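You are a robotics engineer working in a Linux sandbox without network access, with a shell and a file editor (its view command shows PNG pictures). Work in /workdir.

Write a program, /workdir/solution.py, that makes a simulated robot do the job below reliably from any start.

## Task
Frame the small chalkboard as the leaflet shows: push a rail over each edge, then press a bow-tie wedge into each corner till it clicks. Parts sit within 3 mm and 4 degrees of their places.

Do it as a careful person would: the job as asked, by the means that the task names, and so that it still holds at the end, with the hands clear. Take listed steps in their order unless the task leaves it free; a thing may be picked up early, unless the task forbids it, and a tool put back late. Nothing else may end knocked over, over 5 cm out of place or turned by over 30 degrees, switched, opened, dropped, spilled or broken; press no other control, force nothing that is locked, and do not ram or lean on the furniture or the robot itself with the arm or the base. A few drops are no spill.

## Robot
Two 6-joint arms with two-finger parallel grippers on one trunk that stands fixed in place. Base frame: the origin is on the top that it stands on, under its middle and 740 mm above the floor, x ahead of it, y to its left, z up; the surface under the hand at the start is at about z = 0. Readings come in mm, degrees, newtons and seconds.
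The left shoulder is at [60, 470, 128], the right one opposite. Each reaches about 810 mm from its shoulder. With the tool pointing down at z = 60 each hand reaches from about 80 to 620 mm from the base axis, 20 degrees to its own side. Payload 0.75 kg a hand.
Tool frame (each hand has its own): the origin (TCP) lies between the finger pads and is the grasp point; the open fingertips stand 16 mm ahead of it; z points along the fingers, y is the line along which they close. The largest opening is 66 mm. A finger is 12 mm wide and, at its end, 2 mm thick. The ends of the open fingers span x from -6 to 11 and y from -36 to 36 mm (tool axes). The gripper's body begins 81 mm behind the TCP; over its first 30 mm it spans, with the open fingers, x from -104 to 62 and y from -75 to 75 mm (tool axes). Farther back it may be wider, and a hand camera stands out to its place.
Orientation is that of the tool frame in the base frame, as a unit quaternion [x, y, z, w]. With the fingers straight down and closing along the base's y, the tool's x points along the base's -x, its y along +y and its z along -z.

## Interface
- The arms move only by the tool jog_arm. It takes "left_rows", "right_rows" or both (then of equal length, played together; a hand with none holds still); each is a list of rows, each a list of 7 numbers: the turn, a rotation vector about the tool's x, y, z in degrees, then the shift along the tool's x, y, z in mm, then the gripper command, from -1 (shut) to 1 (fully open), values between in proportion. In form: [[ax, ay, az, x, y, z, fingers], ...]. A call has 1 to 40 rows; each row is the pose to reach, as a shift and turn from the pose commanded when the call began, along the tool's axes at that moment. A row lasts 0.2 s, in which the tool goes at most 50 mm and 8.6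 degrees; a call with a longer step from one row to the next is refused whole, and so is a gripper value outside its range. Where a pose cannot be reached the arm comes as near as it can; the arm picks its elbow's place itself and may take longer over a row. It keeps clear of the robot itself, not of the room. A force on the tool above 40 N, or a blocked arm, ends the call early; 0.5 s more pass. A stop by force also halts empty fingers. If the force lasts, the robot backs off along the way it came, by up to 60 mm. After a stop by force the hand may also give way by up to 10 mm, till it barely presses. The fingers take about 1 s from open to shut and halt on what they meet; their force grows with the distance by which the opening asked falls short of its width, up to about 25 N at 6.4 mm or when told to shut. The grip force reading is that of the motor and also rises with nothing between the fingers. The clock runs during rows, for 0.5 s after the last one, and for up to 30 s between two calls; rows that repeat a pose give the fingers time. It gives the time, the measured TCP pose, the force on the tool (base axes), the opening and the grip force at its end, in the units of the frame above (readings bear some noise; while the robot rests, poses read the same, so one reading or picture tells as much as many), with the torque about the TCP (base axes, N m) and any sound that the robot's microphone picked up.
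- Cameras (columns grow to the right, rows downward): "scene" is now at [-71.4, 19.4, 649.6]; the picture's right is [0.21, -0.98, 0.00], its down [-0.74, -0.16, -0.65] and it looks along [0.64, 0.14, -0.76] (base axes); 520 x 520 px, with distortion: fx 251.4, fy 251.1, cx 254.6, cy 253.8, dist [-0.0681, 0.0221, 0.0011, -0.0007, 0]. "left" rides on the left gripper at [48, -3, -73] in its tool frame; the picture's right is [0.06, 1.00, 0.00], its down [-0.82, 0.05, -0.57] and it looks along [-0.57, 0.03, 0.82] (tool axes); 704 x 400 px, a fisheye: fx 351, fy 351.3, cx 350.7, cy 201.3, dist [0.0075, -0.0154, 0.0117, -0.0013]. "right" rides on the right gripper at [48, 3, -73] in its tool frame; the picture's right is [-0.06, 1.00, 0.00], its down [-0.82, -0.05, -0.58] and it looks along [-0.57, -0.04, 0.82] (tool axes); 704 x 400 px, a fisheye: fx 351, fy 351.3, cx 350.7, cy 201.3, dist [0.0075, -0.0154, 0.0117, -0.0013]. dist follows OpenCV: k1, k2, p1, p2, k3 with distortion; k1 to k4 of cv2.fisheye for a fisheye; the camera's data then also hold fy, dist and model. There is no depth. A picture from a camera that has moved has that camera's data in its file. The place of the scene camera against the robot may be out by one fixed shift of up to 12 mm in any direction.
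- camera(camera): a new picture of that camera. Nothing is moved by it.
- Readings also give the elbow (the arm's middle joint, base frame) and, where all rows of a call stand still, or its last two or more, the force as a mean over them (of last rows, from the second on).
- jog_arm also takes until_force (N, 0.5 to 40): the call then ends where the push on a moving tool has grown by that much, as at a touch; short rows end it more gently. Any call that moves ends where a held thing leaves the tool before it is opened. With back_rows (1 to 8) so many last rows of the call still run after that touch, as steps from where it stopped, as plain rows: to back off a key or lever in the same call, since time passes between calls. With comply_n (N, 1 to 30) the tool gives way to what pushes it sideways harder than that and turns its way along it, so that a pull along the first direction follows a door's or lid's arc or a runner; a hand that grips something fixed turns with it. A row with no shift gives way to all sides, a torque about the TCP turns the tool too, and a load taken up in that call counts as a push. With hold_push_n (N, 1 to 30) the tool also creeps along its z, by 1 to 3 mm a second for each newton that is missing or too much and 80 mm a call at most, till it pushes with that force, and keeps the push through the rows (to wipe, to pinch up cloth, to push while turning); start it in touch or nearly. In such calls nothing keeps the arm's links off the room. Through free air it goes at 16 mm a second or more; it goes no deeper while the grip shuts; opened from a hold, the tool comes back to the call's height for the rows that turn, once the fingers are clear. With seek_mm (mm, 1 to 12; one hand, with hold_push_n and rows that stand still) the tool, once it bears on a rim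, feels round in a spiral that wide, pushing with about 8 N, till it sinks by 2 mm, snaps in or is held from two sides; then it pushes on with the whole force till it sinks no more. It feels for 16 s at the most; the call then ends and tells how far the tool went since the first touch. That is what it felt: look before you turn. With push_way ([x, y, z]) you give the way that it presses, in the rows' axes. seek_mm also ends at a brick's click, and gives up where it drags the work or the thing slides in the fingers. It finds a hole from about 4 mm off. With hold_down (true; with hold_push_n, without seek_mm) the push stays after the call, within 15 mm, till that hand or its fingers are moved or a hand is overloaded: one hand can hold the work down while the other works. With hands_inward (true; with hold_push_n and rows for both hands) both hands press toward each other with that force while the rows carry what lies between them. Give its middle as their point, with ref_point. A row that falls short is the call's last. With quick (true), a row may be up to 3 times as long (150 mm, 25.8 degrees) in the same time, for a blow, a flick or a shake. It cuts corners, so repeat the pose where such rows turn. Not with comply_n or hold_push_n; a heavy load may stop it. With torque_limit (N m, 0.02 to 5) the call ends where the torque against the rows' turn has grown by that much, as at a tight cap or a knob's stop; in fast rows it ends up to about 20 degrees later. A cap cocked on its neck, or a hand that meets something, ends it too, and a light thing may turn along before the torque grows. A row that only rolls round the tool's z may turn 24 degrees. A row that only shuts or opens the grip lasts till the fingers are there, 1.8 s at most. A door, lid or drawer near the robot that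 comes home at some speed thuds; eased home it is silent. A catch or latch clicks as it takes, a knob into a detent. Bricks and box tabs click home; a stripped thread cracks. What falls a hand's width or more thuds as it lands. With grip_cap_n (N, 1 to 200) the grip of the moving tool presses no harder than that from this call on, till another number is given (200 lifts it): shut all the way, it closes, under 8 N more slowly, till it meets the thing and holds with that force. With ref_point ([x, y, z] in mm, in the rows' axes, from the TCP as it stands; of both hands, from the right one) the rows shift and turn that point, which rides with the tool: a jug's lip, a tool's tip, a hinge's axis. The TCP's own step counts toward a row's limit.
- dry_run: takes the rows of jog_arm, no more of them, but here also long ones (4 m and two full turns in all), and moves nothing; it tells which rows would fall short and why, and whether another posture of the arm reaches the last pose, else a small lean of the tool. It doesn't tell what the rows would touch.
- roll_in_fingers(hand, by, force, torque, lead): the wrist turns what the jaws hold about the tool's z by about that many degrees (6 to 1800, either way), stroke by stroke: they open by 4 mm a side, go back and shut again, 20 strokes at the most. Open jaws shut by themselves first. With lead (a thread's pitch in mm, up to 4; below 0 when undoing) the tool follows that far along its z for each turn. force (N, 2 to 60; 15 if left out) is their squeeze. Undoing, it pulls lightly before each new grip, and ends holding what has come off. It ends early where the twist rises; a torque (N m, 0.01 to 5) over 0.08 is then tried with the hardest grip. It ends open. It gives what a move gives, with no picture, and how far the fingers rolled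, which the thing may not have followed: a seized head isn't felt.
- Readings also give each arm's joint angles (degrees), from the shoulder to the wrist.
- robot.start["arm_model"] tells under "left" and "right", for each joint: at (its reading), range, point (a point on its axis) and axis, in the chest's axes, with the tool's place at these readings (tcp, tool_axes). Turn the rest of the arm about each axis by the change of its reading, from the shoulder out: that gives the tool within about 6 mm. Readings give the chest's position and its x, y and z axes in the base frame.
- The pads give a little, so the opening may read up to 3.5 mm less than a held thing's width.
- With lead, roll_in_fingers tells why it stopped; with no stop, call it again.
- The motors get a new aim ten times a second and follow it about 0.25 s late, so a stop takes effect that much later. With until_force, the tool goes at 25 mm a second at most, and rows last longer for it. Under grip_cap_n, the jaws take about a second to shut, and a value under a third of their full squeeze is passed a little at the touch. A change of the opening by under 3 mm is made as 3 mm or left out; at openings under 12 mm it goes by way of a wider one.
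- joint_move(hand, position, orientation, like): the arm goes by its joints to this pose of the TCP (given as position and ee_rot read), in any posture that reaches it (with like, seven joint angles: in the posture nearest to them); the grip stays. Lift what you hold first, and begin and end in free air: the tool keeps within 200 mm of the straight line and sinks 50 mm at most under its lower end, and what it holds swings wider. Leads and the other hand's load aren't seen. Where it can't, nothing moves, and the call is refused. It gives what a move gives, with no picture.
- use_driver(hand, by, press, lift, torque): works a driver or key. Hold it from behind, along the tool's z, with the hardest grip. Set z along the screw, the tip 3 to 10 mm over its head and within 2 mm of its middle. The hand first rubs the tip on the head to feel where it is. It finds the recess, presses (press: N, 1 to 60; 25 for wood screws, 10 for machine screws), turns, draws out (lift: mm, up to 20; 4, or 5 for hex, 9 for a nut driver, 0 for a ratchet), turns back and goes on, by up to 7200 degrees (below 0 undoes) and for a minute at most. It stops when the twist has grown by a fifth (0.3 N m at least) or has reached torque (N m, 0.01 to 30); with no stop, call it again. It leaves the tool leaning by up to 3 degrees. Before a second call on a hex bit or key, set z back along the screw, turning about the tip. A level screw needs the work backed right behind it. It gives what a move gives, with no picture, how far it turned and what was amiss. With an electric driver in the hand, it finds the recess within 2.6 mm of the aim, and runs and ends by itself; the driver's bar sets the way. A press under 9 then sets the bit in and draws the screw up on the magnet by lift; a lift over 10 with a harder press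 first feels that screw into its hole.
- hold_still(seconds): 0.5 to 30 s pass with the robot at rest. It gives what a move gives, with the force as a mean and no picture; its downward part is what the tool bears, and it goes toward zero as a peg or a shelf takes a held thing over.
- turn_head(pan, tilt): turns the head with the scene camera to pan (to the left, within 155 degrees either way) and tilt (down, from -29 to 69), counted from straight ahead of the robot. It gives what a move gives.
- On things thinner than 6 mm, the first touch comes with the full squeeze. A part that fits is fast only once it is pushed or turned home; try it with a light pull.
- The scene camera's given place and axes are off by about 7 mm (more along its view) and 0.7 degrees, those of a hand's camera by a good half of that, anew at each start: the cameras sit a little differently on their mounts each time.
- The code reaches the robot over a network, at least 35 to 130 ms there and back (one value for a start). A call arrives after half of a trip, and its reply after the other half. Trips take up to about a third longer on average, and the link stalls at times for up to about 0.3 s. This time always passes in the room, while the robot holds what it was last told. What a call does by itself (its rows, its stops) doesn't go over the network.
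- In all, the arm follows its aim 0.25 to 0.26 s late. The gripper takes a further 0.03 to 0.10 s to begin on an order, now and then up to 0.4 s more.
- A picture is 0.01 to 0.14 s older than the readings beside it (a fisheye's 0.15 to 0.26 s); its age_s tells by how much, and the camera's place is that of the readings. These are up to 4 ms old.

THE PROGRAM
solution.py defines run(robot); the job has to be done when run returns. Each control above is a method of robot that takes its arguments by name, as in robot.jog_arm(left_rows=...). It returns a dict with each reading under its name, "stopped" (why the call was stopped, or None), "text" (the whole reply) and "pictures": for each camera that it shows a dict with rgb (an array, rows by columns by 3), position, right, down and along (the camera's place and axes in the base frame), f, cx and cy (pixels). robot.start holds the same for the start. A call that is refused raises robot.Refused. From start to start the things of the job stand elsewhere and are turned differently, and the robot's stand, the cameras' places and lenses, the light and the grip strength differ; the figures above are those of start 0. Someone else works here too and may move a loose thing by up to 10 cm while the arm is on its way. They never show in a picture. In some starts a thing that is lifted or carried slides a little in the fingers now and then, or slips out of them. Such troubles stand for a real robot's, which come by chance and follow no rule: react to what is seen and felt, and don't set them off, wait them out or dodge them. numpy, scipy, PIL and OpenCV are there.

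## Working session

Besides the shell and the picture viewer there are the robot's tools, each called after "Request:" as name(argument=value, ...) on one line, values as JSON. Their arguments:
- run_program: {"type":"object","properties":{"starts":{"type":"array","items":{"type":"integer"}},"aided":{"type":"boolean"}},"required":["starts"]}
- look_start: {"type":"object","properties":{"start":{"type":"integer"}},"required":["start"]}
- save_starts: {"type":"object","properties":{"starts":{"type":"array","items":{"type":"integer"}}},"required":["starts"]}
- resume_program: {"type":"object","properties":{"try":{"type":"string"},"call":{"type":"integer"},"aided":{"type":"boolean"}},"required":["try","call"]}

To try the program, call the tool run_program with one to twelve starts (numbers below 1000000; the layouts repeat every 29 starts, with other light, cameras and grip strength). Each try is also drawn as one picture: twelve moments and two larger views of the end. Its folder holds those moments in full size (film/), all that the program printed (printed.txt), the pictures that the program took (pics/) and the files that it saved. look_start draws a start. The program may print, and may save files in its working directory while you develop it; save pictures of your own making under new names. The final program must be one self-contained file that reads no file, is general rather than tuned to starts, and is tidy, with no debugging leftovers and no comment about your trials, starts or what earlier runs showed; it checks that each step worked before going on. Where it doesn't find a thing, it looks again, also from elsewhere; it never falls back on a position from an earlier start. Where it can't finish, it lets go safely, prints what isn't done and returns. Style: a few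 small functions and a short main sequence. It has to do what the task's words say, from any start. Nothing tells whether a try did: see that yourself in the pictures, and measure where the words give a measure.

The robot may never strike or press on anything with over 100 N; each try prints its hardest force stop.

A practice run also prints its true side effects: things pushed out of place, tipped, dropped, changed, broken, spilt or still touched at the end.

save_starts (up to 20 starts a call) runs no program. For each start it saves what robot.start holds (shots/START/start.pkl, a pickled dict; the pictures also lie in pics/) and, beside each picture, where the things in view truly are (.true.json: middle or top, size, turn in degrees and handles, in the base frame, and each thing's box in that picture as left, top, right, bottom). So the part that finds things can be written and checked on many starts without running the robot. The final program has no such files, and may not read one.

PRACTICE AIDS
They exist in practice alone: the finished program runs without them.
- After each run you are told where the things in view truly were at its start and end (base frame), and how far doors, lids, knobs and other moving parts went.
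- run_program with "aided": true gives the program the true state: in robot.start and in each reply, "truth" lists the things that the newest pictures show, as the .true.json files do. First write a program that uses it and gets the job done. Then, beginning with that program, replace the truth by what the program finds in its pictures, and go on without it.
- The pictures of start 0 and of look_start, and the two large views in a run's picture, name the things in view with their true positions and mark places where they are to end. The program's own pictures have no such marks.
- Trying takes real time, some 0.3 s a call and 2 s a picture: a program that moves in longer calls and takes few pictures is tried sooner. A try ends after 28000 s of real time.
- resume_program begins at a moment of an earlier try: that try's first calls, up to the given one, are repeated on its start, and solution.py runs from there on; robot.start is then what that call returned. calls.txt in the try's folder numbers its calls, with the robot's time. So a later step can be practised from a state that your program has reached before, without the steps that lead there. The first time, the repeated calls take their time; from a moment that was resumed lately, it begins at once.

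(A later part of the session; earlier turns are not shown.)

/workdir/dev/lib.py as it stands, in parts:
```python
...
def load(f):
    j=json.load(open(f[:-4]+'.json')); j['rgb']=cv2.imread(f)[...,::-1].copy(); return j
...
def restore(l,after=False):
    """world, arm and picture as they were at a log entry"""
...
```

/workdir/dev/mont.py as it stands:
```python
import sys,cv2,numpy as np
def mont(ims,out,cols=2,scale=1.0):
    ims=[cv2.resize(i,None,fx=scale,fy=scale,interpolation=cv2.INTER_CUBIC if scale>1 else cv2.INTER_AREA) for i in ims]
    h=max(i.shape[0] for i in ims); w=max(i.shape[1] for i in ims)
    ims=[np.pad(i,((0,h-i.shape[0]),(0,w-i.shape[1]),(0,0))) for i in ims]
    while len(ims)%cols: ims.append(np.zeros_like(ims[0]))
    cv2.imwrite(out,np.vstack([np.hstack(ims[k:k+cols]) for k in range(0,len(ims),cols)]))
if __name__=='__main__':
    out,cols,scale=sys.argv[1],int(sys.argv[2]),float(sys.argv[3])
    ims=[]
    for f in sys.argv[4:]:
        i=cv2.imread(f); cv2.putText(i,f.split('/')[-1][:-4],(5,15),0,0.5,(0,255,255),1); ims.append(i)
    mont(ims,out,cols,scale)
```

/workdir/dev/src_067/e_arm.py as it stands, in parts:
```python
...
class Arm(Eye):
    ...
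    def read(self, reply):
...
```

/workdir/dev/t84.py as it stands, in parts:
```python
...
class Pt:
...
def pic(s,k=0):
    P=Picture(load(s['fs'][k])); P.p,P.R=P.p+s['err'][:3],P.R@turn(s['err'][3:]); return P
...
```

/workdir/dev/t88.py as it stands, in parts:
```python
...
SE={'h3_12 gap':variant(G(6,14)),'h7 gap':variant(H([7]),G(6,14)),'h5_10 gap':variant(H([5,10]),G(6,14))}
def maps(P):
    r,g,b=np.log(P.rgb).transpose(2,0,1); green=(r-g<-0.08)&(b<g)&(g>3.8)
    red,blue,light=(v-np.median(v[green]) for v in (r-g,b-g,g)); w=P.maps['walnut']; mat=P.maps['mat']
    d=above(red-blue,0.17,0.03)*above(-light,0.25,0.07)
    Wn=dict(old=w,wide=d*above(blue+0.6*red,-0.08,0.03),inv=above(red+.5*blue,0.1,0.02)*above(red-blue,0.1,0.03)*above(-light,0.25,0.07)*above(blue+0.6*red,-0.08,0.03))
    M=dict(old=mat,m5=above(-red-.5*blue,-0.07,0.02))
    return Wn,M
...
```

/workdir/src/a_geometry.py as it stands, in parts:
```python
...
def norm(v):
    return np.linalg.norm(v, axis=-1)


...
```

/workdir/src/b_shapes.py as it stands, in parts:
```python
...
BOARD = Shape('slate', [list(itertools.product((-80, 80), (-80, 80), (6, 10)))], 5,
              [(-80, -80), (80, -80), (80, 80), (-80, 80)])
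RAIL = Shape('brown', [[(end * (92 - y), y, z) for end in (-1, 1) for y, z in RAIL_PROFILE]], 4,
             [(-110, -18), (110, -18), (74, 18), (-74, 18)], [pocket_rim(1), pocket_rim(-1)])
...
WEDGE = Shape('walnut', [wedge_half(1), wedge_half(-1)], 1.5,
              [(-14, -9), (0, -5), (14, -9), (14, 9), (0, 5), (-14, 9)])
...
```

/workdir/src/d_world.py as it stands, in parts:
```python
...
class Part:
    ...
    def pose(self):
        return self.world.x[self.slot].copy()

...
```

```bash
cd /workdir; cat src/i_job.py src/j_main.py; cat dev/t88.py; cat dev/lib.py; cat dev/hooks.py
```

```text
# ---------------------------------------------------------------- the job

EDGES = (270, 0, 90, 180)
HEAD_VIEWS = [(0, 55), (25, 55), (-25, 55), (0, 42)]
STANDOFF = 14
OVER_BOARD = 7.5
RAIL_TOP, SOCKET_FLOOR, WEDGE_TOP, CHAMFER = 22, 13, 27, 1.4


def steer(world, rail, along, goal):
    """Grips a rail above the board's level, that far from its middle, and slides it to the pose goal()."""
    arm = use(world.left)
    hold = best_hold(arm, RAIL, rail.pose, [along, 0, OVER_BOARD])
    rail.put(rail.pose, 1.5)
    go_over(arm, rail, hold)
    grasp(arm, *tool_pose(rail.pose, hold, 0), WIDTH[RAIL])
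    load, beyond = Load(arm, rail, rz(rail.pose[2]), on_mat(rail.pose)), [-2, 1, 4]
    for _ in range(6):
        world.allow_shift(0.4)
        rail.put(load.pose(), 0.7)
        seen = arm.measure(arm.picture(), 6, rail)
        load = Load(arm, rail, rz(rail.pose[2]), on_mat(rail.pose))
        if not seen or misfit(rail, goal()) < 0.7:
            break
        if misfit(rail, goal()) < 4.5:
            arm.nudge(load.t, wrap(goal() - rail.pose))
        elif beyond:
            arm.move(tool_pose(shifted(goal(), 0, beyond.pop(0)), load.hold(), -0.5), step=2, until_force=20)
            # Gripping anew takes the arm's weight off the rail.
            arm.ease()
            arm.open_to(OPENING[RAIL])
            clasp(arm, WIDTH[RAIL])
    rail.put(load.pose(), 0.7)
    world.allow_shift(0.5)
    arm.ease()
    arm.open_to(OPENING[RAIL])
    lift(arm)
    look(arm, rail)


def lay_rail(world, edge):
    """Lays a rail before an edge of the board, unless one is there already."""
    survey(world)
    if edge in world.rails:
        return world.rails[edge]
    place = world.home(edge, STANDOFF)
    in_the_way = [part for part in world.loose() if covered(part.points(), RAIL, place, 18).any()]
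    rail = min(world.loose(RAIL), key=lambda part: (part not in in_the_way, part.pose[1]))
    for part in in_the_way:
        if part is not rail:
            fetch(world, part, [], 0, [])
    arm, _ = fetch(world, rail, [place], 0, [world.left, world.right])
    world.allow_shift(1)
    arm.measure(carry(arm, place, 0), 10)
    set_down(arm, *tool_pose(world.home(edge, STANDOFF), arm.load.hold(), 0))
    look(arm, rail)
    return rail


def fit_rail(world, edge):
    if edge not in world.rails:
        world.rails[edge] = lay_rail(world, edge)
    steer(world, world.rails[edge], 0, lambda: world.home(edge))
    if misfit(world.rails[edge], world.home(edge)) > 3:
        raise Trouble('a rail did not go over its edge')


def trued(world, corner):
    """The poses in which the two rails of a corner would meet. A rail that has a wedge can only pivot."""
    nominal = shifted(world.home(corner), 90, 2)
    offs = np.array([relative(pocket, nominal)[:2] for pocket in world.pockets(corner)])
    wedged = [(corner + side) % 360 in world.wedges for side in (-90, 90)]
    target = [offs[k, k] if wedged[k] else min(offs[:, k], key=abs) for k in (0, 1)]
    (_, y), (x, _) = target - offs
    one, other = world.meeting(corner)
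    moved = rz(nominal[2]) @ [*target, 0]
    return (shifted(one.pose, 0, y / 2, np.degrees(y / 180)) if wedged[0] else world.home(corner) + moved,
            shifted(other.pose, 0, -x / 2, np.degrees(x / 180)) if wedged[1] else world.home(corner + 90) + moved)


def mismatch(world, corner):
    """How badly the two halves of a socket fit each other; a wedge goes in easily up to 1."""
    gap, step, _ = relative(*world.pockets(corner))
    return max(abs(gap) / 1.8, abs(step) / 0.95)


def close_corner(world, corner):
    """Looks at a socket from close by, and moves its rails till the halves meet."""
    arm, rails = use(world.left), world.meeting(corner)
    for _ in range(4):
        socket = world.socket(corner)
        arm.travel(*hover(*tool_pose(socket, best_hold(arm, WEDGE, socket, RAIL_TOP * UP), 0)))
        arm.open_to(OPENING[WEDGE])
        seen = arm.measure_socket(arm.picture(), corner)
        world.centre_board()
        if seen and mismatch(world, corner) < 1:
            return
        if seen:
            k = np.argmax([misfit(rail, goal) for rail, goal in zip(rails, trued(world, corner))])
            steer(world, rails[k], -58 if k else 58, lambda: trued(world, corner)[k])
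        else:
            for rail in rails:
                go_over(arm, rail, best_hold(arm, RAIL, rail.pose, OVER_BOARD * UP))


def sink(arm, point, target):
    """Lowers a point of the hand gently through a target in a socket; tells how far below that it got."""
    def below():
        return target[2] - arm.place(point)[2]

    stirs = 4
    arm.line_up(point, target, 0.35)
    for _ in arm.bow(0.2, 34):
        if below() < -6.5:
            arm.line_up(point, target, 0.45)
        if stirs and arm.force[2] > 5 and -2.5 < below() < 2.5:
            arm.stir()
            stirs -= 1
        if below() > 4 or arm.force[2] > (10 if stirs and below() < 2.5 else 5):
            break
    arm.poise()
    return below()


def insert(arm, corner, goal):
    """Sets the wedge in the hand into a socket. Where it stops on the rim, it aims anew by the rim's height."""
    world, load = arm.world, arm.load
    stops = world.rim_depths.setdefault(corner, [])
    for aside in 0, 0, 0.7, -0.7, 0:
        if not arm.measure_socket(carry(arm, goal, RAIL_TOP), corner) or mismatch(world, corner) > 2:
            raise Trouble('the rails do not meet in a corner')
        socket = world.socket(corner)
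        goal = shifted(socket, 0, aside, 180 * (abs(wrap(goal[2] - socket[2])) > 90))
        # The camera looks at a slant, so a socket that lies lower than it seems is also farther off.
        sight = arm.place(load.t) - arm.camera()[0]
        goal[:2] += np.clip(np.mean(stops) + 0.3 if stops else 0, -2, 1) * sight[:2] / norm(sight)
        arm.reach(*tool_pose(goal, load.hold(), RAIL_TOP + 10), within=3)
        depth = sink(arm, load.t, on_mat(goal, RAIL_TOP - CHAMFER))
        if depth > max(2.2 - 0.25 * len(stops), 1.2):
            return release(arm, SOCKET_FLOOR)
        stops.append(depth)
        load.rocking = 4
        lift(arm)
    raise Trouble('a wedge does not go into its socket')


def press(world, corner):
    """Presses a wedge down with a fingertip on each half, harder and harder; tells whether it has clicked."""
    arm, wedge = use(world.left), world.wedges[corner]
    hold = best_hold(arm, WEDGE, wedge.pose, wedge.z * UP)
    go_over(arm, wedge, hold)
    socket, R = world.socket(corner), tool_pose(wedge.pose, hold, 0)[1]
    # Under load the fingertips creep away from the shoulder.
    top = on_mat(socket, WEDGE_TOP) - 0.7 * rz(facing(arm, socket))[:, 0]
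    lowest = TIP - [np.clip(30 * R[2, 0], -5, 5), 0, 0]
    arm.open_to(13)
    arm.reach(top + 9 * UP - R @ lowest, R, within=3)
    arm.line_up(lowest, top, 0.8)
    for _ in arm.bow(0.3, 40):
        proud = arm.place(lowest)[2] - WEDGE_TOP
        if 8 < arm.force[2] < 20 and proud > 0.7:
            arm.stir()
        if world.clicks >= len(world.wedges) or arm.force[2] > 20 and proud > 3:
            break
    arm.ease()
    lift(arm)
    world.allow_shift(1)
    wedge.put(wedge.pose, 1)
    return world.clicks >= len(world.wedges)


def fit_wedge(world, corner):
    for edge in EDGES:
        wedged = edge in world.wedges or (edge - 90) % 360 in world.wedges
        if edge not in world.rails or not wedged and misfit(world.rails[edge], world.home(edge)) > 7:
            fit_rail(world, edge)
    if corner not in world.wedges:
        close_corner(world, corner)
        survey(world)
        socket = world.socket(corner)
        wedge = min(world.loose(WEDGE), key=lambda part: norm(part.pose[:2] - [330, 330]))
        arm, goal = fetch(world, wedge, [socket, socket + [0, 0, 180]], RAIL_TOP - 6, [world.left])
        insert(arm, corner, goal)
        world.wedges[corner] = wedge
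    if not (press(world, corner) or press(world, corner)):
        world.stray = world.wedges[corner]
        raise Trouble('a wedge did not click')


def let_go(arm):
    """Puts back what the hand still holds and takes the hand away."""
    if arm.load:
        with contextlib.suppress(Trouble):
            if arm.holding:
                lift(arm)
                p, R = arm.load.taken_at
                p = p + (arm.load.origin - R @ arm.load.t - p) * UP
                arm.travel(*hover(p, R))
                set_down(arm, p, R)
    if arm.load:
        arm.load.part.put(arm.load.pose(), 5)
        arm.load = None
    if arm.width < 40:
        arm.open_to(arm.width + 5)
    arm.park()


def attempt(world, step, *arguments):
    """Does a step; after trouble it lets go, finds what went astray and begins the step again."""
    for tries_left in range(11, -1, -1):
        try:
            if world.stray:
                recover(world)
            return step(world, *arguments)
        except (Trouble, world.robot.Refused):
            let_go(world.right)
            let_go(world.left)
            if not tries_left:
                raise


def run(robot):
    world = World(robot)
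    steps = [('find the board', find_board)]
    steps += [(f'push on rail {k + 1}', fit_rail, edge) for k, edge in enumerate(EDGES)]
    steps += [(f'press in wedge {k + 1}', fit_wedge, corner) for k, corner in enumerate(EDGES)]
    try:
        while steps:
            attempt(world, *steps[0][1:])
            steps.pop(0)
        world.left.park()
        print('The chalkboard is framed.')
    except (Trouble, robot.Refused) as trouble:
        print(f'Gave up: {trouble}. Not done: ' + ', '.join(step[0] for step in steps))
from t84 import *
import lib
src=open('/workdir/src/c_pictures.py').read(); src=src[src.index('def search'):src.index('def covered')]
def variant(*pairs):
    s=src
    for a,b in pairs: assert a in s; s=s.replace(a,b)
    g=dict(vars(lib)); exec(s,g); return g['search']
H=lambda h:("('walnut', [3, 12]",f"('walnut', {h}")
G=lambda a,b:('stencil(shape, yaw, cell, 9) - inside',f'stencil(shape, yaw, cell, {b}) - stencil(shape, yaw, cell, {a})')
SE={'h3_12 gap':variant(G(6,14)),'h7 gap':variant(H([7]),G(6,14)),'h5_10 gap':variant(H([5,10]),G(6,14))}
def maps(P):
    r,g,b=np.log(P.rgb).transpose(2,0,1); green=(r-g<-0.08)&(b<g)&(g>3.8)
    red,blue,light=(v-np.median(v[green]) for v in (r-g,b-g,g)); w=P.maps['walnut']; mat=P.maps['mat']
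    d=above(red-blue,0.17,0.03)*above(-light,0.25,0.07)
    Wn=dict(old=w,wide=d*above(blue+0.6*red,-0.08,0.03),inv=above(red+.5*blue,0.1,0.02)*above(red-blue,0.1,0.03)*above(-light,0.25,0.07)*above(blue+0.6*red,-0.08,0.03))
    M=dict(old=mat,m5=above(-red-.5*blue,-0.07,0.02))
    return Wn,M
def job(n):
    s=S[n]; P=pic(s); others=[Pt(BOARD,s['board'])]+[Pt(RAIL,r) for r in s['rails']]; out={}; Wn,M=maps(P)
    for (ks,search),kw,km in itertools.product(SE.items(),Wn,M):
        P.maps['walnut'],P.maps['mat']=Wn[kw],M[km]
        ms=list(itertools.islice(search(P,WEDGE,np.array([330,170]),520,others,cell=3),8))
        true=[max([m[0] for m in ms if norm(m[1][:2]-w[:2])<26] or [-1]) for w in s['wedges']]
        ghost=[m for m in ms if all(norm(m[1][:2]-w[:2])>=26 for w in s['wedges'])][0]
        out[ks,kw,km]=n,true,ghost
    return out
if __name__=='__main__':
    with mp.Pool(2) as pool: R=pool.map(job,sorted(S))
    for k in R[0]:
        res=[r[k] for r in R]; t=np.concatenate([r[1] for r in res]); g=np.array([r[2][0] for r in res])
        print(*k,'true',np.percentile(t,[0,1,3,10,50]),'ghost',np.percentile(g,[50,90,100]),'low',[n for n,t,g in sorted(res,key=lambda r:min(r[1]))[:3]])
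import glob,json,pickle,os,sys
import os
for f in sorted(glob.glob('/workdir/src/[a-y]_*.py')): exec(compile(open(f).read(),f,'exec'))
np.set_printoptions(precision=2,suppress=True,linewidth=200)
SH=dict(B=BOARD,R=RAIL,W=WEDGE)
def load(f):
    j=json.load(open(f[:-4]+'.json')); j['rgb']=cv2.imread(f)[...,::-1].copy(); return j
class FakeRobot:
    def __init__(s,start): s.start=start
def overlay(picture,things,sc=1,gamma=.7,base=None):
    im=np.uint8(255*(picture.data['rgb'][...,::-1]/255.)**gamma) if base is None else cv2.cvtColor(np.uint8(255*np.nan_to_num(picture.maps[base]).clip(0,1)),cv2.COLOR_GRAY2BGR)
    im=cv2.resize(im,None,fx=sc,fy=sc,interpolation=cv2.INTER_CUBIC)
    for k,(shape,R,t) in enumerate(things):
        i=shape.outline(-R.T@t)
        for other,M,o in things[:k]+things[k+1:]: i&=~other.hides((shape.points@R.T+t-o)@M,-o@M)
        for u in picture.pixels(shape.points[i]@R.T+t):
            if np.isfinite(u).all() and abs(u).max()<2000: cv2.circle(im,np.int32(((u+.5)*sc-.5)*16),12,(0,0,255),-1,cv2.LINE_AA,4)
    m=cv2.resize(np.uint8(np.isnan(picture.maps['mat'])),None,fx=sc,fy=sc,interpolation=cv2.INTER_NEAREST); im[m>0,0]=np.minimum(im[m>0,0].astype(int)+70,255)
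    return im
def seen(arm,parts,jit=np.zeros(6)):
    p,R=arm.camera(); p,R=p+jit[:3],turn(jit[3:])@R
    return [(a.shape,R.T@rz(a.pose[2]),R.T@(on_mat(a.pose,a.z)-p)) for a in parts]+([arm.load.seen()] if arm.load else [])
_fit=fit
def fit(*a):
    global LAST
    LAST=_fit(*a); return LAST
def rundir(run): return sorted(glob.glob('/workdir/runs/%03d_start%s'%(int(str(run).split('/')[0]),(str(run)+'/*').split('/')[1])))[0]
def getlog(run):
    L=pickle.load(open(rundir(run)+'/log.pkl','rb'))
    for l in L:
        if 'data' in l: l['data']['rgb']=cv2.imdecode(l['data']['png'],1)[...,::-1].copy()
    return L
def start(n): return pickle.load(open(f'/workdir/shots/{n}/start.pkl','rb'))
def mkpart(W,nm,slot,z):
    p=Part.__new__(Part); p.world,p.shape,p.slot,p.z=W,SH[nm],slot,z; return p
def restore(l,after=False):
    """world, arm and picture as they were at a log entry"""
    W=World(FakeRobot(start(0))); A=getattr(W,l['arm']); A.read(l['reply'])
    P=Picture(l['data']); A.mount=A.mount[0],A.reading[1].T@P.R
    W.x=l['x'].copy(); W.cov=np.float64(l['cov']); parts=l['parts']; ld=l['load']; W.jit=np.zeros(6)
    if after and 'x1' in l: W.x=l['x1'][:-6].copy(); parts=l['parts1']; W.jit=l['x1'][-6:]
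    if after and 'load1' in l: ld=l['load1']
    W.parts=[mkpart(W,*p) for p in parts]
    W.board=[p for p in W.parts if p.shape is BOARD][0]
    if ld:
        A.load=Load.__new__(Load); A.load.arm,A.load.part,A.load.R,A.load.t=A,mkpart(W,ld[0],None,0),ld[1],ld[2]
    return W,A,A.picture(l['data'])
def unsnap(path):
    import io,zlib
    class U(pickle.Unpickler):
        def persistent_load(s,k): return globals()[k[1]]
    W,n=U(io.BytesIO(zlib.decompress(open(path,'rb').read()))).load(); W.room.free=np.float32(W.room.free); [p.__dict__.setdefault('tried',[]) for p in W.parts]; return W

import pickle, time, sys
np.set_printoptions(precision=2,suppress=True,linewidth=200)
LOG=[];MOV=[];TAG=[''];DEPTH=[0];OUT=open('trace.txt','w');WORLD=[None];NCALL=[0]
def note(*a):
    print(f'{NCALL[0]:3d}','  '*DEPTH[0],*a,file=OUT,flush=True)
_fit=fit
def fit(*a):
    global LAST,ENDFIT
    r=_fit(*a)
    if sys._getframe(1).f_code.co_name=='ends_seen': ENDFIT='ends %.2f %.1f'%(r[2],norm(r[0]))
    else: LAST=r[:3]+tuple(r[3]); ENDFIT=''
    return r
_picture=Arm.picture
def picture(self,data=None):
    P=_picture(self,data); d=dict(P.data); d['png']=cv2.imencode('.jpg',d.pop('rgb')[...,::-1],[1,97])[1]
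    W=self.world; nm={BOARD:'B',RAIL:'R',WEDGE:'W'}
    LOG.append(dict(arm=self.name,data=d,reply={k:v for k,v in self.reply.items() if k not in('pictures','truth','arm_model')},x=W.x.copy(),cov=np.float32(W.cov),cam=(P.p,P.R),tag=TAG[0],call=NCALL[0],
        parts=[(nm[p.shape],p.slot,p.z) for p in W.parts],load=self.load and (nm[self.load.part.shape],self.load.R,self.load.t),after=[])); return P
Arm.picture=picture
def fmt(v):
    if isinstance(v,Part): return {BOARD:'B',RAIL:'R',WEDGE:'W'}[v.shape]+str(v.pose)
    if isinstance(v,Arm): return v.name
    if callable(v): return ''
    if isinstance(v,(World,Picture,Head,Load)): return ''
    if isinstance(v,tuple) and len(v)==2 and np.shape(v[1])==(3,3):
        M=v[1]@DOWN; return f'{v[0]}y{bearing(M[:,0]):.0f}l{np.degrees(np.arcsin(M[2,0])):.0f}s{np.degrees(np.arcsin(M[2,1])):.0f}'
    if np.shape(v) == (3,3) if isinstance(v,np.ndarray) else False:
        M=v@DOWN; return f'y{bearing(M[:,0]):.0f}l{np.degrees(np.arcsin(M[2,0])):.0f}s{np.degrees(np.arcsin(M[2,1])):.0f}'
    if isinstance(v,(list,tuple)): return '('+' '.join(map(fmt,v[:4]))+')' if len(v)<9 else f'<{len(v)}>'
    if isinstance(v,float): return f'{v:.2f}'
    return str(v)
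def traced(name):
    f=globals().get(name)
    if f is None: return
    def g(*a,**k):
        note(name,*map(fmt,a)); DEPTH[0]+=1; old=TAG[0]; TAG[0]=name; t=time.process_time()
        try: r=f(*a,**k)
        except Exception as e:
            note('!!',name,repr(e)); raise
        finally: DEPTH[0]-=1; TAG[0]=old
        if name=='locate': note(' ->',r and (r[0].round(2).tolist(),r[1]),'%.1fs'%(time.process_time()-t))
        if name in('easiest','look','detours','sink'): note(' ->',fmt(r),'%.1fs'%(time.process_time()-t))
        if name=='survey': note(' ->',*map(fmt,a[0].parts),'%.1fs'%(time.process_time()-t))
        return r
    g.__name__=name; globals()[name]=g
for n in 'calibrate survey look detours easiest grasp carry release set_down fetch steer fit_rail lay_rail fit_wedge insert sink press let_go recover locate lay_flat close_corner draw_out'.split(): traced(n)
_fb=follow_board
def follow_board(world,picture):
    s,p=next(search(picture,BOARD,world.board.pose,130,cell=3)); d=p-world.board.pose; note('board %.2f'%s,d[:2],'%.1f'%wrap(d[2],90)); _fb(world,picture)
_measure=Eye.measure
def measure(self,picture,reach,part=None,**k):
    r=_measure(self,picture,reach,part,**k); W=self.world; parts=[part or W.board]+W.frame()
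    if TAG[0] not in('insert','close_corner') or not r: note('measure',r,np.array(LAST[2:]),ENDFIT,fmt(parts[0]),'jit %.2f %.2f'%(norm(LAST[0][-6:-3]),norm(LAST[0][-3:])),*([W.x[self.slot][:8]] if TAG[0]=='calibrate' else []),
       *([relative(W.rails[e].pose,W.home(e)) for e in W.rails] if TAG[0] in('steer','close_corners','insert') or part in W.rails.values() else []))
    if LOG and isinstance(self,Arm):
        LOG[-1]['x1']=LAST[0].copy(); LOG[-1]['parts1']=[({BOARD:'B',RAIL:'R',WEDGE:'W'}[p.shape],p.slot,p.z) for p in dict.fromkeys(parts+W.parts)]
    return r
_ms=Eye.measure_socket
def ms(self,picture,corner):
    r=_ms(self,picture,corner); W=self.world; note('   gaps',*[relative(*W.pockets(c)) for c in EDGES],'share %.2f'%LAST[2]); LOG[-1]['x1']=np.append(W.x,np.zeros(6)); return r
Eye.measure_socket=ms
_move=Arm.move
def move(self,*goals,**k):
    q0=self.q; c0=inverse(self.side,*self.command); _move(self,*goals,**k); r=not self.reply['stopped']; p,R=self.pose()
    MOV.append(dict(arm=self.name,q0=q0,c0=c0,goals=[self.joints(*g) for g in goals],q=self.q,cmd=inverse(self.side,*self.command),tag=TAG[0],load=bool(self.load),call=NCALL[0],ok=r,F=self.force))
    if TAG[0] in('grasp','steer','set_down','insert','sink','press','fit_wedge') or not r: note('. move',r,'z %.1f'%goals[-1][0][2],'miss',p-goals[-1][0],rotvec(R@goals[-1][1].T),'F',self.force)
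    return r
Arm.move=move
SND=[]; _send=Arm.send
def send(self,aims,**k):
    q0,a0=self.q,self.aim
    try: return _send(self,aims,**k)
    finally: SND.append(dict(arm=self.name,call=NCALL[0],q0=q0,a0=a0,aims=np.float32(aims[-6:]),q=self.q,F=self.force,by=sys._getframe(1).f_code.co_name,tag=TAG[0],load=bool(self.load),stopped=bool(self.reply['stopped']),J=self.reply[self.name+'_joint angles']))
Arm.send=send
_lu=Arm.line_up; _bow=Arm.bow; AIMED=[None]
def lateral(self):
    point,target=AIMED[0]; pl=lambda q:(lambda p,R:p+R@point)(*self.pose_at(q)); a=pl(self.q); d=pl(self.q+.1*np.eye(6)[1])-a
    return '[%.1f %.1f %.1f]'%(*(a+d*(target[2]-a[2])/d[2]-target)[:2],a[2])
def lu(self,point,target,within):
    AIMED[0]=point,target; n=NCALL[0]; _lu(self,point,target,within)
    if NCALL[0]>n or within<.4: note('. lined up',NCALL[0]-n,lateral(self))
def bow(self,*a):
    out=BOWED; out.clear()
    try:
        for _ in _bow(self,*a): out.append('%s F%.0f'%(lateral(self),self.force[2])); yield
    finally: note('. bow',*out[-12:],'n',len(out))
_stir=Arm.stir; BOWED=[]
def stir_(self): _stir(self); BOWED.append('s%s F%.0f'%(lateral(self),self.force[2]))
_ot=Arm.open_to
def ot(self,w):
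    _ot(self,w)
    if TAG[0]=='close_corner' and w<12: note('. open',w,self.width,self.reply['left_finger_force'],self.place(TIP))
_nudge=Arm.nudge
def nudge(self,point,shift):
    a=self.place(point); R=self.pose()[1]; _nudge(self,point,shift); note('. nudge',shift,'got',self.place(point)-a,'%.2f'%rotvec(self.pose()[1]@R.T)[2],'lead',(self.aim-self.q)[3:],'F',self.force)
Arm.nudge=nudge; Arm.line_up=lu; Arm.bow=bow; Arm.stir=stir_; Arm.open_to=ot
Eye.measure=measure
_lm=Load.measure
def lm(self,picture):
    try: return _lm(self,picture)
    finally:
        note('load',np.array(LAST[2:]),LAST[0],'w',self.arm.width); LOG[-1]['load1']=(LOG[-1]['load'][0],self.R,self.t)
Load.measure=lm
def extra(r): return [l for l in r['text'].split('\n') if l and not l.startswith(('left_','right_','chest','head','time_s','left joints','right joints','stops so'))]
class Spy:
    def __init__(s,r): s._r=r; s.start=r.start; s.Refused=r.Refused
    def __getattr__(s,n):
        def g(*a,**k):
            NCALL[0]+=1; r=getattr(s._r,n)(*a,**k)
            if n in('jog_arm','hold_still','joint_move'):
                e=[l[:60] for l in extra(r) if not l.startswith(('stopped','mean','the force'))]
                if e or r['stopped']: note('  #',(r['stopped'] or '')[:330],e)
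            return r
        return g
def truth(robot,names=('rail','board','wedge')):
    r=robot.camera(camera='scene')
    note('truth',[(t['name'][-4:],*map(int,t['centre']),int(t['yaw']),t['tilt']) for t in r.get('truth',[]) if t['name'].endswith(names)])
def snapshot(world,name):
    W=world; keep=W.robot; objs=[W,W.left,W.right]
    for o in objs: o.robot=None
    for A in objs[1:]: A.reply={k:v for k,v in A.reply.items() if k not in('pictures','truth','arm_model')}
    def enc(o):
        if isinstance(o,Shape): return ('shape',{BOARD:'BOARD',RAIL:'RAIL',WEDGE:'WEDGE'}[o])
        if isinstance(o,type) and o.__name__ in('World','Arm','Head','Part','Room','Load'): return ('shape',o.__name__)
    class P(pickle.Pickler):
        def persistent_id(s,o): return enc(o)
    import io,zlib
    free=W.room.free; W.room.free=np.int8(np.clip(free,-100,100).round()); grid=W.room.grid; W.room.grid=grid[:1,:1]
    b=io.BytesIO(); P(b,2).dump((W,NCALL[0])); open(name+'.snap','wb').write(zlib.compress(b.getvalue())); W.room.free=free; W.room.grid=grid
    for o in objs: o.robot=keep
    note('SNAP',name)
def unsnap(robot):
    import io,zlib,base64
    class U(pickle.Unpickler):
        def persistent_load(s,k): return globals()[k[1]]
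    W,NCALL[0]=U(io.BytesIO(zlib.decompress(base64.b64decode(SNAP)))).load(); W.room.free=np.float32(W.room.free)
    for o in (W,W.left,W.right): o.robot=robot
    if not W.right.calibrated: robot.start['pictures']=robot._r.camera(camera='right')['pictures']
    for k,v in dict(stray=None,clicks=0,phantoms=[]).items(): W.__dict__.setdefault(k,v)
    W.rim_depths={}
    for A in (W.left,W.right): A.__dict__.setdefault('holding',False); A.base=on_mat(SHOULDER*[1,A.side,1])
    for p in W.parts: p.__dict__.setdefault('missed',False); p.__dict__.setdefault('tried',[])
    if W.step[0]=='g': W.step=('fit_wedge' if len(W.rails)==4 else 'fit_rail',W.step[1])
    return W
_attempt=attempt
def attempt(world,step,*a):
    if step is not find_board: world.step=(step.__name__,*a); snapshot(world,str(NCALL[0]))
    return _attempt(world,step,*a)
def go_on(robot):
    world=unsnap(robot); steps=[(f,e) for f in('fit_rail','fit_wedge') for e in EDGES]
    for f,e in steps[steps.index(world.step):]: attempt(world,globals()[f],e)
    world.left.park(); print('The chalkboard is framed.')
_run=globals().get('run')
def run(robot):
    try: (globals().get('main') or _run)(Spy(robot))
    finally: pickle.dump(LOG,open('log.pkl','wb')); pickle.dump(MOV,open('mov.pkl','wb')); pickle.dump(SND,open('snd.pkl','wb')); print('cpu',time.process_time(),'calls',NCALL[0],'pics',len(LOG))
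```

```bash
cd /workdir; cat dev/t84.py; cat dev/sub.py; cat dev/tr.sh; cat dev/v.py; nproc; ls runs | tail -30; du -sh runs
```

```text
from lib import *
import multiprocessing as mp
S=pickle.load(open('wedgeset.pkl','rb'))
class Pt:
    def __init__(s,sh,p): s.shape,s.pose=sh,np.array(p,float)
def pic(s,k=0):
    P=Picture(load(s['fs'][k])); P.p,P.R=P.p+s['err'][:3],P.R@turn(s['err'][3:]); return P
def job(n):
    s=S[n]; P=pic(s); others=[Pt(BOARD,s['board'])]+[Pt(RAIL,r) for r in s['rails']]
    ms=list(itertools.islice(search(P,WEDGE,np.array([330,170]),520,others,cell=3),10))
    true=[max([m[0] for m in ms if norm(m[1][:2]-w[:2])<15] or [-1]) for w in s['wedges']]
    ghost=[m for m in ms if all(norm(m[1][:2]-w[:2])>=15 for w in s['wedges'])][0]
    return n,true,ghost
if __name__=='__main__':
    with mp.Pool(2) as pool: res=pool.map(job,sorted(S))
    t=np.concatenate([r[1] for r in res]); g=np.array([r[2][0] for r in res])
    print(len(res),'true',np.percentile(t,[0,1,3,5,10,25,50]),'ghost',np.percentile(g,[50,75,90,97,100]))
    print('confused',sum(min(r[1])<r[2][0] for r in res))
    for n,true,ghost in res:
        if min(true)<0.3 or ghost[0]>0.15: print(n,np.array(true),S[n]['wedges'][np.argmin(true)][:2],'ghost %.2f'%ghost[0],ghost[1][:2])
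def sub(f,a,b,n=1):
    f='/workdir/'+f; s=open(f).read(); assert s.count(a)==n,(f,a,s.count(a)); open(f,'w').write(s.replace(a,b))
def block(f,first,last,new):
    """replace from 'first' up to (not including) 'last'"""
    f='/workdir/'+f; s=open(f).read(); assert s.count(first)==1,(f,first,s.count(first)); i=s.index(first); j=s.index(last,i+1) if last else len(s); open(f,'w').write(s[:i]+new+s[j:])
for d in runs/$1*/; do echo "$(basename $d): $(grep -E '^ *[0-9]+ {2,4}!! (fit_|recover|find)' $d/trace.txt | sed -E "s/^ *([0-9]+) +!! ([a-z_]+) [A-Za-z]+\('?([^']*)'?\)/\1 \3;/" | cut -c1-60 | tr '\n' ' ') | sinks $(grep -A40 ' sink left' $d/trace.txt | grep -E '^ *[0-9]+ +-> -?[0-9]' | awk '{printf "%.1f ",$3}')"; done
"""v.py run calls... [sc=1] [base=map] [crop=x0,y0,x1,y1] [cols=2] [before]"""
from lib import *
import mont
opt=dict(a.split('=') for a in sys.argv if '=' in a); calls=[int(a) for a in sys.argv[2:] if a.isdigit()]
ims=[]; sc=float(opt.get('sc',1))
for l in getlog(sys.argv[1]):
    if l['call'] in calls:
        W,A,P=restore(l,'before' not in sys.argv)
        for base in opt.get('base','').split(','):
            im=overlay(P,[] if 'raw' in sys.argv else seen(A,W.parts,W.jit),sc,base=base or None)
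            if 'crop' in opt:
                x0,y0,x1,y1=[int(int(v)*sc) for v in opt['crop'].split(',')]; im=im[y0:y1,x0:x1].copy()
            cv2.putText(im,f"{l['call']} {l['tag']}",(5,15),0,.5,(0,255,255),1); ims.append(im)
mont.mont(ims,'/workdir/dev/m1.png',int(opt.get('cols',2)))
2
066_start66
066_start67
066_start68
066_start69
067_start67
067_start70
067_start71
067_start72
067_start73
067_start74
067_start75
067_start76
067_start77
067_start78
067_start79
067_start80
068_start71
068_start80
068_start81
068_start82
068_start83
068_start84
068_start86
068_start87
068_start88
068_start89
068_start90
068_start91
069_start86
070_start86
6.8G	runs
```

```bash
cd /workdir/dev; cat > t89.py <<'EOF'
from t88 import *
import glob
def scores(P,others,wedges):
    Wn,M=maps(P); out={}
    for kw in ('old','wide'):
        P.maps['walnut']=Wn[kw]
        ms=list(itertools.islice(SE['h7 gap'](P,WEDGE,np.array([330,170]),520,others,cell=3),6))
        out[kw]=ms
    return out
for d in sorted(glob.glob('/workdir/runs/06[0-8]*/')):
    try: txt=open(d+'trace.txt').read()
    except: continue
    try: L=pickle.load(open(d+'log.pkl','rb'))
    except: continue
    L=[l for l in L if l['tag']=='survey']
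    if not L: continue
    print(d,len(L))
    for l in L[:8]:
        l['data']['rgb']=cv2.imdecode(l['data']['png'],1)[...,::-1].copy()
        W,A,P=restore(l)
        o=scores(P,[p for p in W.parts if p.shape is not WEDGE],None)
        print(' ',l['call'],l['arm'],'known',[p.pose[:2].round() for p in W.parts if p.shape is WEDGE])
        for k,ms in o.items(): print('    ',k,' '.join('%.2f(%d,%d)'%(s,*p[:2]) for s,p in ms))
EOF
timeout 550 python t89.py
```

```text
/workdir/runs/064_start46/ 12
  36 left known [array([ 348., -277.]), array([534., -85.]), array([177., 161.])]
     old 0.84(531,-82) 0.26(267,29) 0.23(756,383) 0.19(237,143) 0.19(339,-193) 0.19(123,-118)
     wide 0.86(531,-82) 0.60(351,-274) 0.29(561,137) 0.25(639,119) 0.23(756,383) 0.22(717,86)
  54 left known [array([534., -85.]), array([177., 161.]), array([ 348., -277.])]
     old 0.83(531,-82) 0.19(159,-91) 0.19(408,-235) 0.19(117,-133) 0.19(192,-58) 0.19(231,140)
     wide 0.86(531,-82) 0.35(525,104) 0.32(570,80) 0.31(699,44) 0.27(744,32) 0.27(609,71)
  110 left known [array([177., 161.]), array([534., -85.]), array([ 348., -277.])]
     old 0.82(534,-82) 0.27(765,386) 0.19(342,-22) 0.19(420,-247) 0.19(189,-61) 0.19(156,-94)
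     wide 0.85(534,-82) 0.33(555,92) 0.32(636,62) 0.27(765,383) 0.26(585,77) 0.19(207,125)
  139 left known [array([177., 161.]), array([534., -85.]), array([ 348., -277.])]
     old 0.84(531,-85) 0.30(765,383) 0.20(348,-43) 0.20(363,-85) 0.19(375,-118) 0.19(75,-172)
     wide 0.85(531,-85) 0.33(765,380) 0.31(588,80) 0.30(645,47) 0.29(534,98) 0.27(801,11)
  197 left known [array([177., 161.]), array([534., -85.]), array([ 348., -277.])]
     old 0.82(531,-85) 0.28(765,380) 0.20(363,-85) 0.20(381,-136) 0.19(345,-37) 0.19(420,-253)
     wide 0.84(531,-85) 0.30(642,56) 0.28(765,380) 0.25(582,74) 0.24(666,32) 0.24(549,95)
  253 left known [array([177., 161.]), array([534., -85.]), array([ 348., -277.])]
     old 0.82(531,-85) 0.24(762,386) 0.19(387,-145) 0.19(348,-37) 0.19(375,-112) 0.19(420,-244)
     wide 0.86(531,-85) 0.35(651,59) 0.30(669,38) 0.25(762,386) 0.22(594,83) 0.20(546,101)
  310 left known [array([534., -85.]), array([177., 161.]), array([ 348., -277.])]
     old 0.81(531,-85) 0.21(762,383) 0.20(399,-142) 0.20(414,-184) 0.19(375,-79) 0.19(456,-301)
     wide 0.85(531,-85) 0.33(798,-43) 0.24(570,77) 0.22(762,383) 0.20(705,8) 0.19(120,71)
  395 left known [array([267.,  38.]), array([534., -85.]), array([ 348., -277.])]
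     old 0.82(531,-85) 0.27(762,380) 0.20(420,-196) 0.20(468,-328) 0.19(387,-109) 0.19(441,-253)
     wide 0.86(531,-85) 0.27(762,380) 0.27(573,71) 0.25(720,2) 0.24(522,98) 0.22(600,59)
/workdir/runs/065_start46/ 6
  36 left known [array([ 348., -277.]), array([534., -82.]), array([177., 164.])]
     old 0.84(531,-82) 0.33(759,383) 0.26(264,32) 0.19(234,143) 0.19(342,-208) 0.19(66,-169)
     wide 0.86(531,-82) 0.60(351,-271) 0.31(759,383) 0.31(552,143) 0.24(837,56) 0.24(705,101)
  54 left known [array([177., 164.]), array([534., -82.]), array([ 348., -277.])]
     old 0.81(531,-79) 0.23(756,386) 0.19(102,-145) 0.19(246,152) 0.19(414,-244) 0.19(69,-178)
     wide 0.84(531,-82) 0.33(696,50) 0.33(510,113) 0.32(612,71) 0.31(573,86) 0.28(735,29)
  106 left known [array([177., 164.]), array([ 348., -277.]), array([534., -82.])]
     old 0.84(534,-82) 0.26(762,386) 0.20(414,-229) 0.19(330,8) 0.19(348,-40) 0.19(234,-13)
     wide 0.86(534,-82) 0.38(720,11) 0.35(783,17) 0.35(558,86) 0.35(720,38) 0.34(663,56)
  171 left known [array([177., 164.]), array([ 348., -277.]), array([534., -82.])]
     old 0.84(528,-82) 0.26(759,383) 0.19(402,-193) 0.19(381,-130) 0.19(333,2) 0.19(420,-250)
     wide 0.85(528,-82) 0.31(636,62) 0.29(693,44) 0.28(543,98) 0.26(759,383) 0.25(579,83)
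  237 left known [array([534., -82.]), array([177., 164.]), array([ 348., -277.])]
     old 0.83(528,-82) 0.26(765,380) 0.20(360,-79) 0.19(384,-148) 0.19(408,-223) 0.19(348,-46)
     wide 0.86(528,-82) 0.33(552,89) 0.32(630,59) 0.31(735,29) 0.30(510,113) 0.28(669,47)
  294 left known [array([534., -82.]), array([177., 164.]), array([ 348., -277.])]
     old 0.81(531,-85) 0.24(762,383) 0.20(402,-196) 0.19(372,-109) 0.19(351,-49) 0.19(417,-244)
     wide 0.86(531,-85) 0.32(672,47) 0.31(624,71) 0.31(543,98) 0.30(783,-13) 0.29(750,20)
/workdir/runs/068_start80/ 12
  36 left known [array([ 228., -184.]), array([339., 356.])]
     old 0.59(462,68) 0.19(111,-160) 0.19(105,74) 0.19(81,-190) 0.19(150,98) 0.19(150,-118)
     wide 0.81(459,71) 0.50(825,38) 0.49(780,65) 0.49(663,98) 0.49(792,35) 0.48(750,80)
  88 left known [array([ 228., -184.]), array([408., 338.]), array([339., 356.])]
     old 0.49(465,71) 0.19(186,-91) 0.19(156,-124) 0.19(108,-175) 0.19(78,-205) 0.19(351,-10)
     wide 0.69(465,71) 0.50(807,-37) 0.50(714,8) 0.50(768,-31) 0.49(684,17) 0.49(744,2)
  161 left known [array([ 228., -184.]), array([199., -11.]), array([339., 356.])]
     old 0.90(201,-10) 0.29(321,53) 0.19(162,-121) 0.19(195,-82) 0.19(243,-28) 0.19(102,-184)
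     wide 0.92(201,-10) 0.50(801,-46) 0.50(756,-13) 0.50(699,17) 0.49(669,29) 0.49(642,47)
  226 left known [array([ 228., -184.]), array([200., -11.])]
     old 0.88(201,-10) 0.30(321,56) 0.19(177,-100) 0.19(123,-157) 0.19(369,-43) 0.19(234,-37)
     wide 0.91(201,-10) 0.52(321,47) 0.50(771,-16) 0.49(723,8) 0.49(693,20) 0.49(573,71)
  274 left known [array([ 228., -184.]), array([200., -11.])]
     old 0.82(201,-10) 0.30(294,38) 0.19(195,-64) 0.19(162,-100) 0.19(108,77) 0.19(318,-13)
     wide 0.86(201,-10) 0.51(294,29) 0.48(717,74) 0.48(789,41) 0.48(651,101) 0.48(681,86)
  334 left known [array([ 228., -184.]), array([200., -12.])]
     old 0.82(198,-10) 0.30(291,38) 0.19(153,-106) 0.19(186,-70) 0.19(252,5) 0.19(51,-211)
     wide 0.85(198,-10) 0.53(291,29) 0.49(825,32) 0.49(741,59) 0.49(795,50) 0.49(702,74)
  394 left known [array([ 228., -184.]), array([200., -12.])]
     old 0.81(198,-10) 0.30(294,38) 0.19(144,-115) 0.19(183,-73) 0.19(330,-52) 0.19(120,86)
     wide 0.84(201,-10) 0.51(294,32) 0.49(819,38) 0.49(789,53) 0.48(750,53) 0.47(687,83)
  453 left known [array([ 228., -184.]), array([200., -12.])]
     old 0.79(198,-10) 0.30(294,38) 0.20(120,-142) 0.19(183,-76) 0.19(153,-109) 0.19(108,77)
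     wide 0.85(201,-10) 0.56(294,29) 0.50(822,29) 0.50(780,50) 0.49(675,86) 0.48(723,71)
```

```bash
cd /workdir/dev; cat > t90.py <<'EOF'
from t88 import *
def job(n):
    s=S[n]; others=[Pt(BOARD,s['board'])]+[Pt(RAIL,r) for r in s['rails']]; T=[];G=[]
    for k in range(min(4,len(s['fs']))):
        P=pic(s,k)
        ms=list(itertools.islice(SE['h7 gap'](P,WEDGE,np.array([330,170]),520,others,cell=3),8))
        T.append([max([m[0] for m in ms if norm(m[1][:2]-w[:2])<26] or [-1]) for w in s['wedges']])
        G.append([m for m in ms if all(norm(m[1][:2]-w[:2])>=26 for w in s['wedges'])][0][0])
        if min(T[0])>0.55: break
    return n,np.array(T),np.array(G)
if __name__=='__main__':
    with mp.Pool(2) as pool: R=pool.map(job,sorted(S))
    for n,T,G in R:
        if T[0].min()<0.55: print(n,len(S[n]['fs']),T.T[T[0]<0.55].round(2).tolist(),[S[n]['wedges'][k][:2].round() for k in np.flatnonzero(T[0]<.55)],G)
EOF
timeout 550 python t90.py; python - <<'EOF'
import pickle
S=pickle.load(open('/workdir/dev/wedgeset.pkl','rb')); print(sorted(S)); print(S[80]['fs'][:5])
EOF
```

```text
[17, 18, 19, 20, 22, 23, 24, 25, 27, 29, 30, 31, 32, 33, 34, 35, 36, 37, 38, 39, 40, 41, 42, 43, 44, 45, 46, 47, 48, 49, 50, 51, 52, 53, 54, 55, 56, 57, 58, 59, 60, 61, 62, 63, 64, 65, 66, 67, 68, 69, 70, 71, 72, 73, 74, 75, 76, 77, 78, 79, 80, 81, 82, 83, 84, 85, 86, 87, 88, 89, 90, 91]
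['/workdir/runs/068_start80/pics/033_scene.png', '/workdir/runs/068_start80/pics/035_scene.png', '/workdir/runs/068_start80/pics/037_scene.png', '/workdir/runs/068_start80/pics/039_scene.png']Traceback (most recent call last):
  File "/workdir/dev/t90.py", line 14, in <module>
    if T[0].min()<0.55: print(n,len(S[n]['fs']),T.T[T[0]<0.55].round(2).tolist(),[S[n]['wedges'][k][:2].round() for k in np.flatnonzero(T[0]<.55)],G)
                                                                                  ^^^^^^^^^^^^^^^^^^^^^^^^^^^
AttributeError: 'tuple' object has no attribute 'round'. Did you mean: 'count'?
```

```bash
cd /workdir/dev; sed -i "s/S\[n\]\['wedges'\]\[k\]\[:2\].round()/S[n]['wedges'][k][:2]/" t90.py; timeout 550 python t90.py
```

```text
20 1 [[0.53]] [(279.0, 507.0)] [0.]
34 1 [[0.55]] [(368.0, 586.0)] [0.18]
41 1 [[0.53], [0.53]] [(279.0, 495.0), (525.0, 480.0)] [0.15]
46 4 [[0.27, 0.15, 0.23, 0.18]] [(322.0, 446.0)] [-0.    0.01 -0.   -0.  ]
55 1 [[0.45]] [(183.0, 436.0)] [0.]
63 1 [[0.43], [0.48]] [(368.0, 586.0), (511.0, 538.0)] [0.21]
71 2 [[0.43, 0.33]] [(483.0, 462.0)] [-0.    0.19]
79 2 [[0.5, 0.53]] [(317.0, -273.0)] [0.17 0.24]
80 4 [[0.5, 0.37, 0.44, 0.4], [0.39, 0.33, 0.36, 0.28], [0.28, 0.25, 0.33, 0.29]] [(347.0, 360.0), (415.0, 338.0), (466.0, 70.0)] [0.06 0.01 0.15 0.  ]
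84 1 [[0.54]] [(462.0, -1.0)] [0.26]
```

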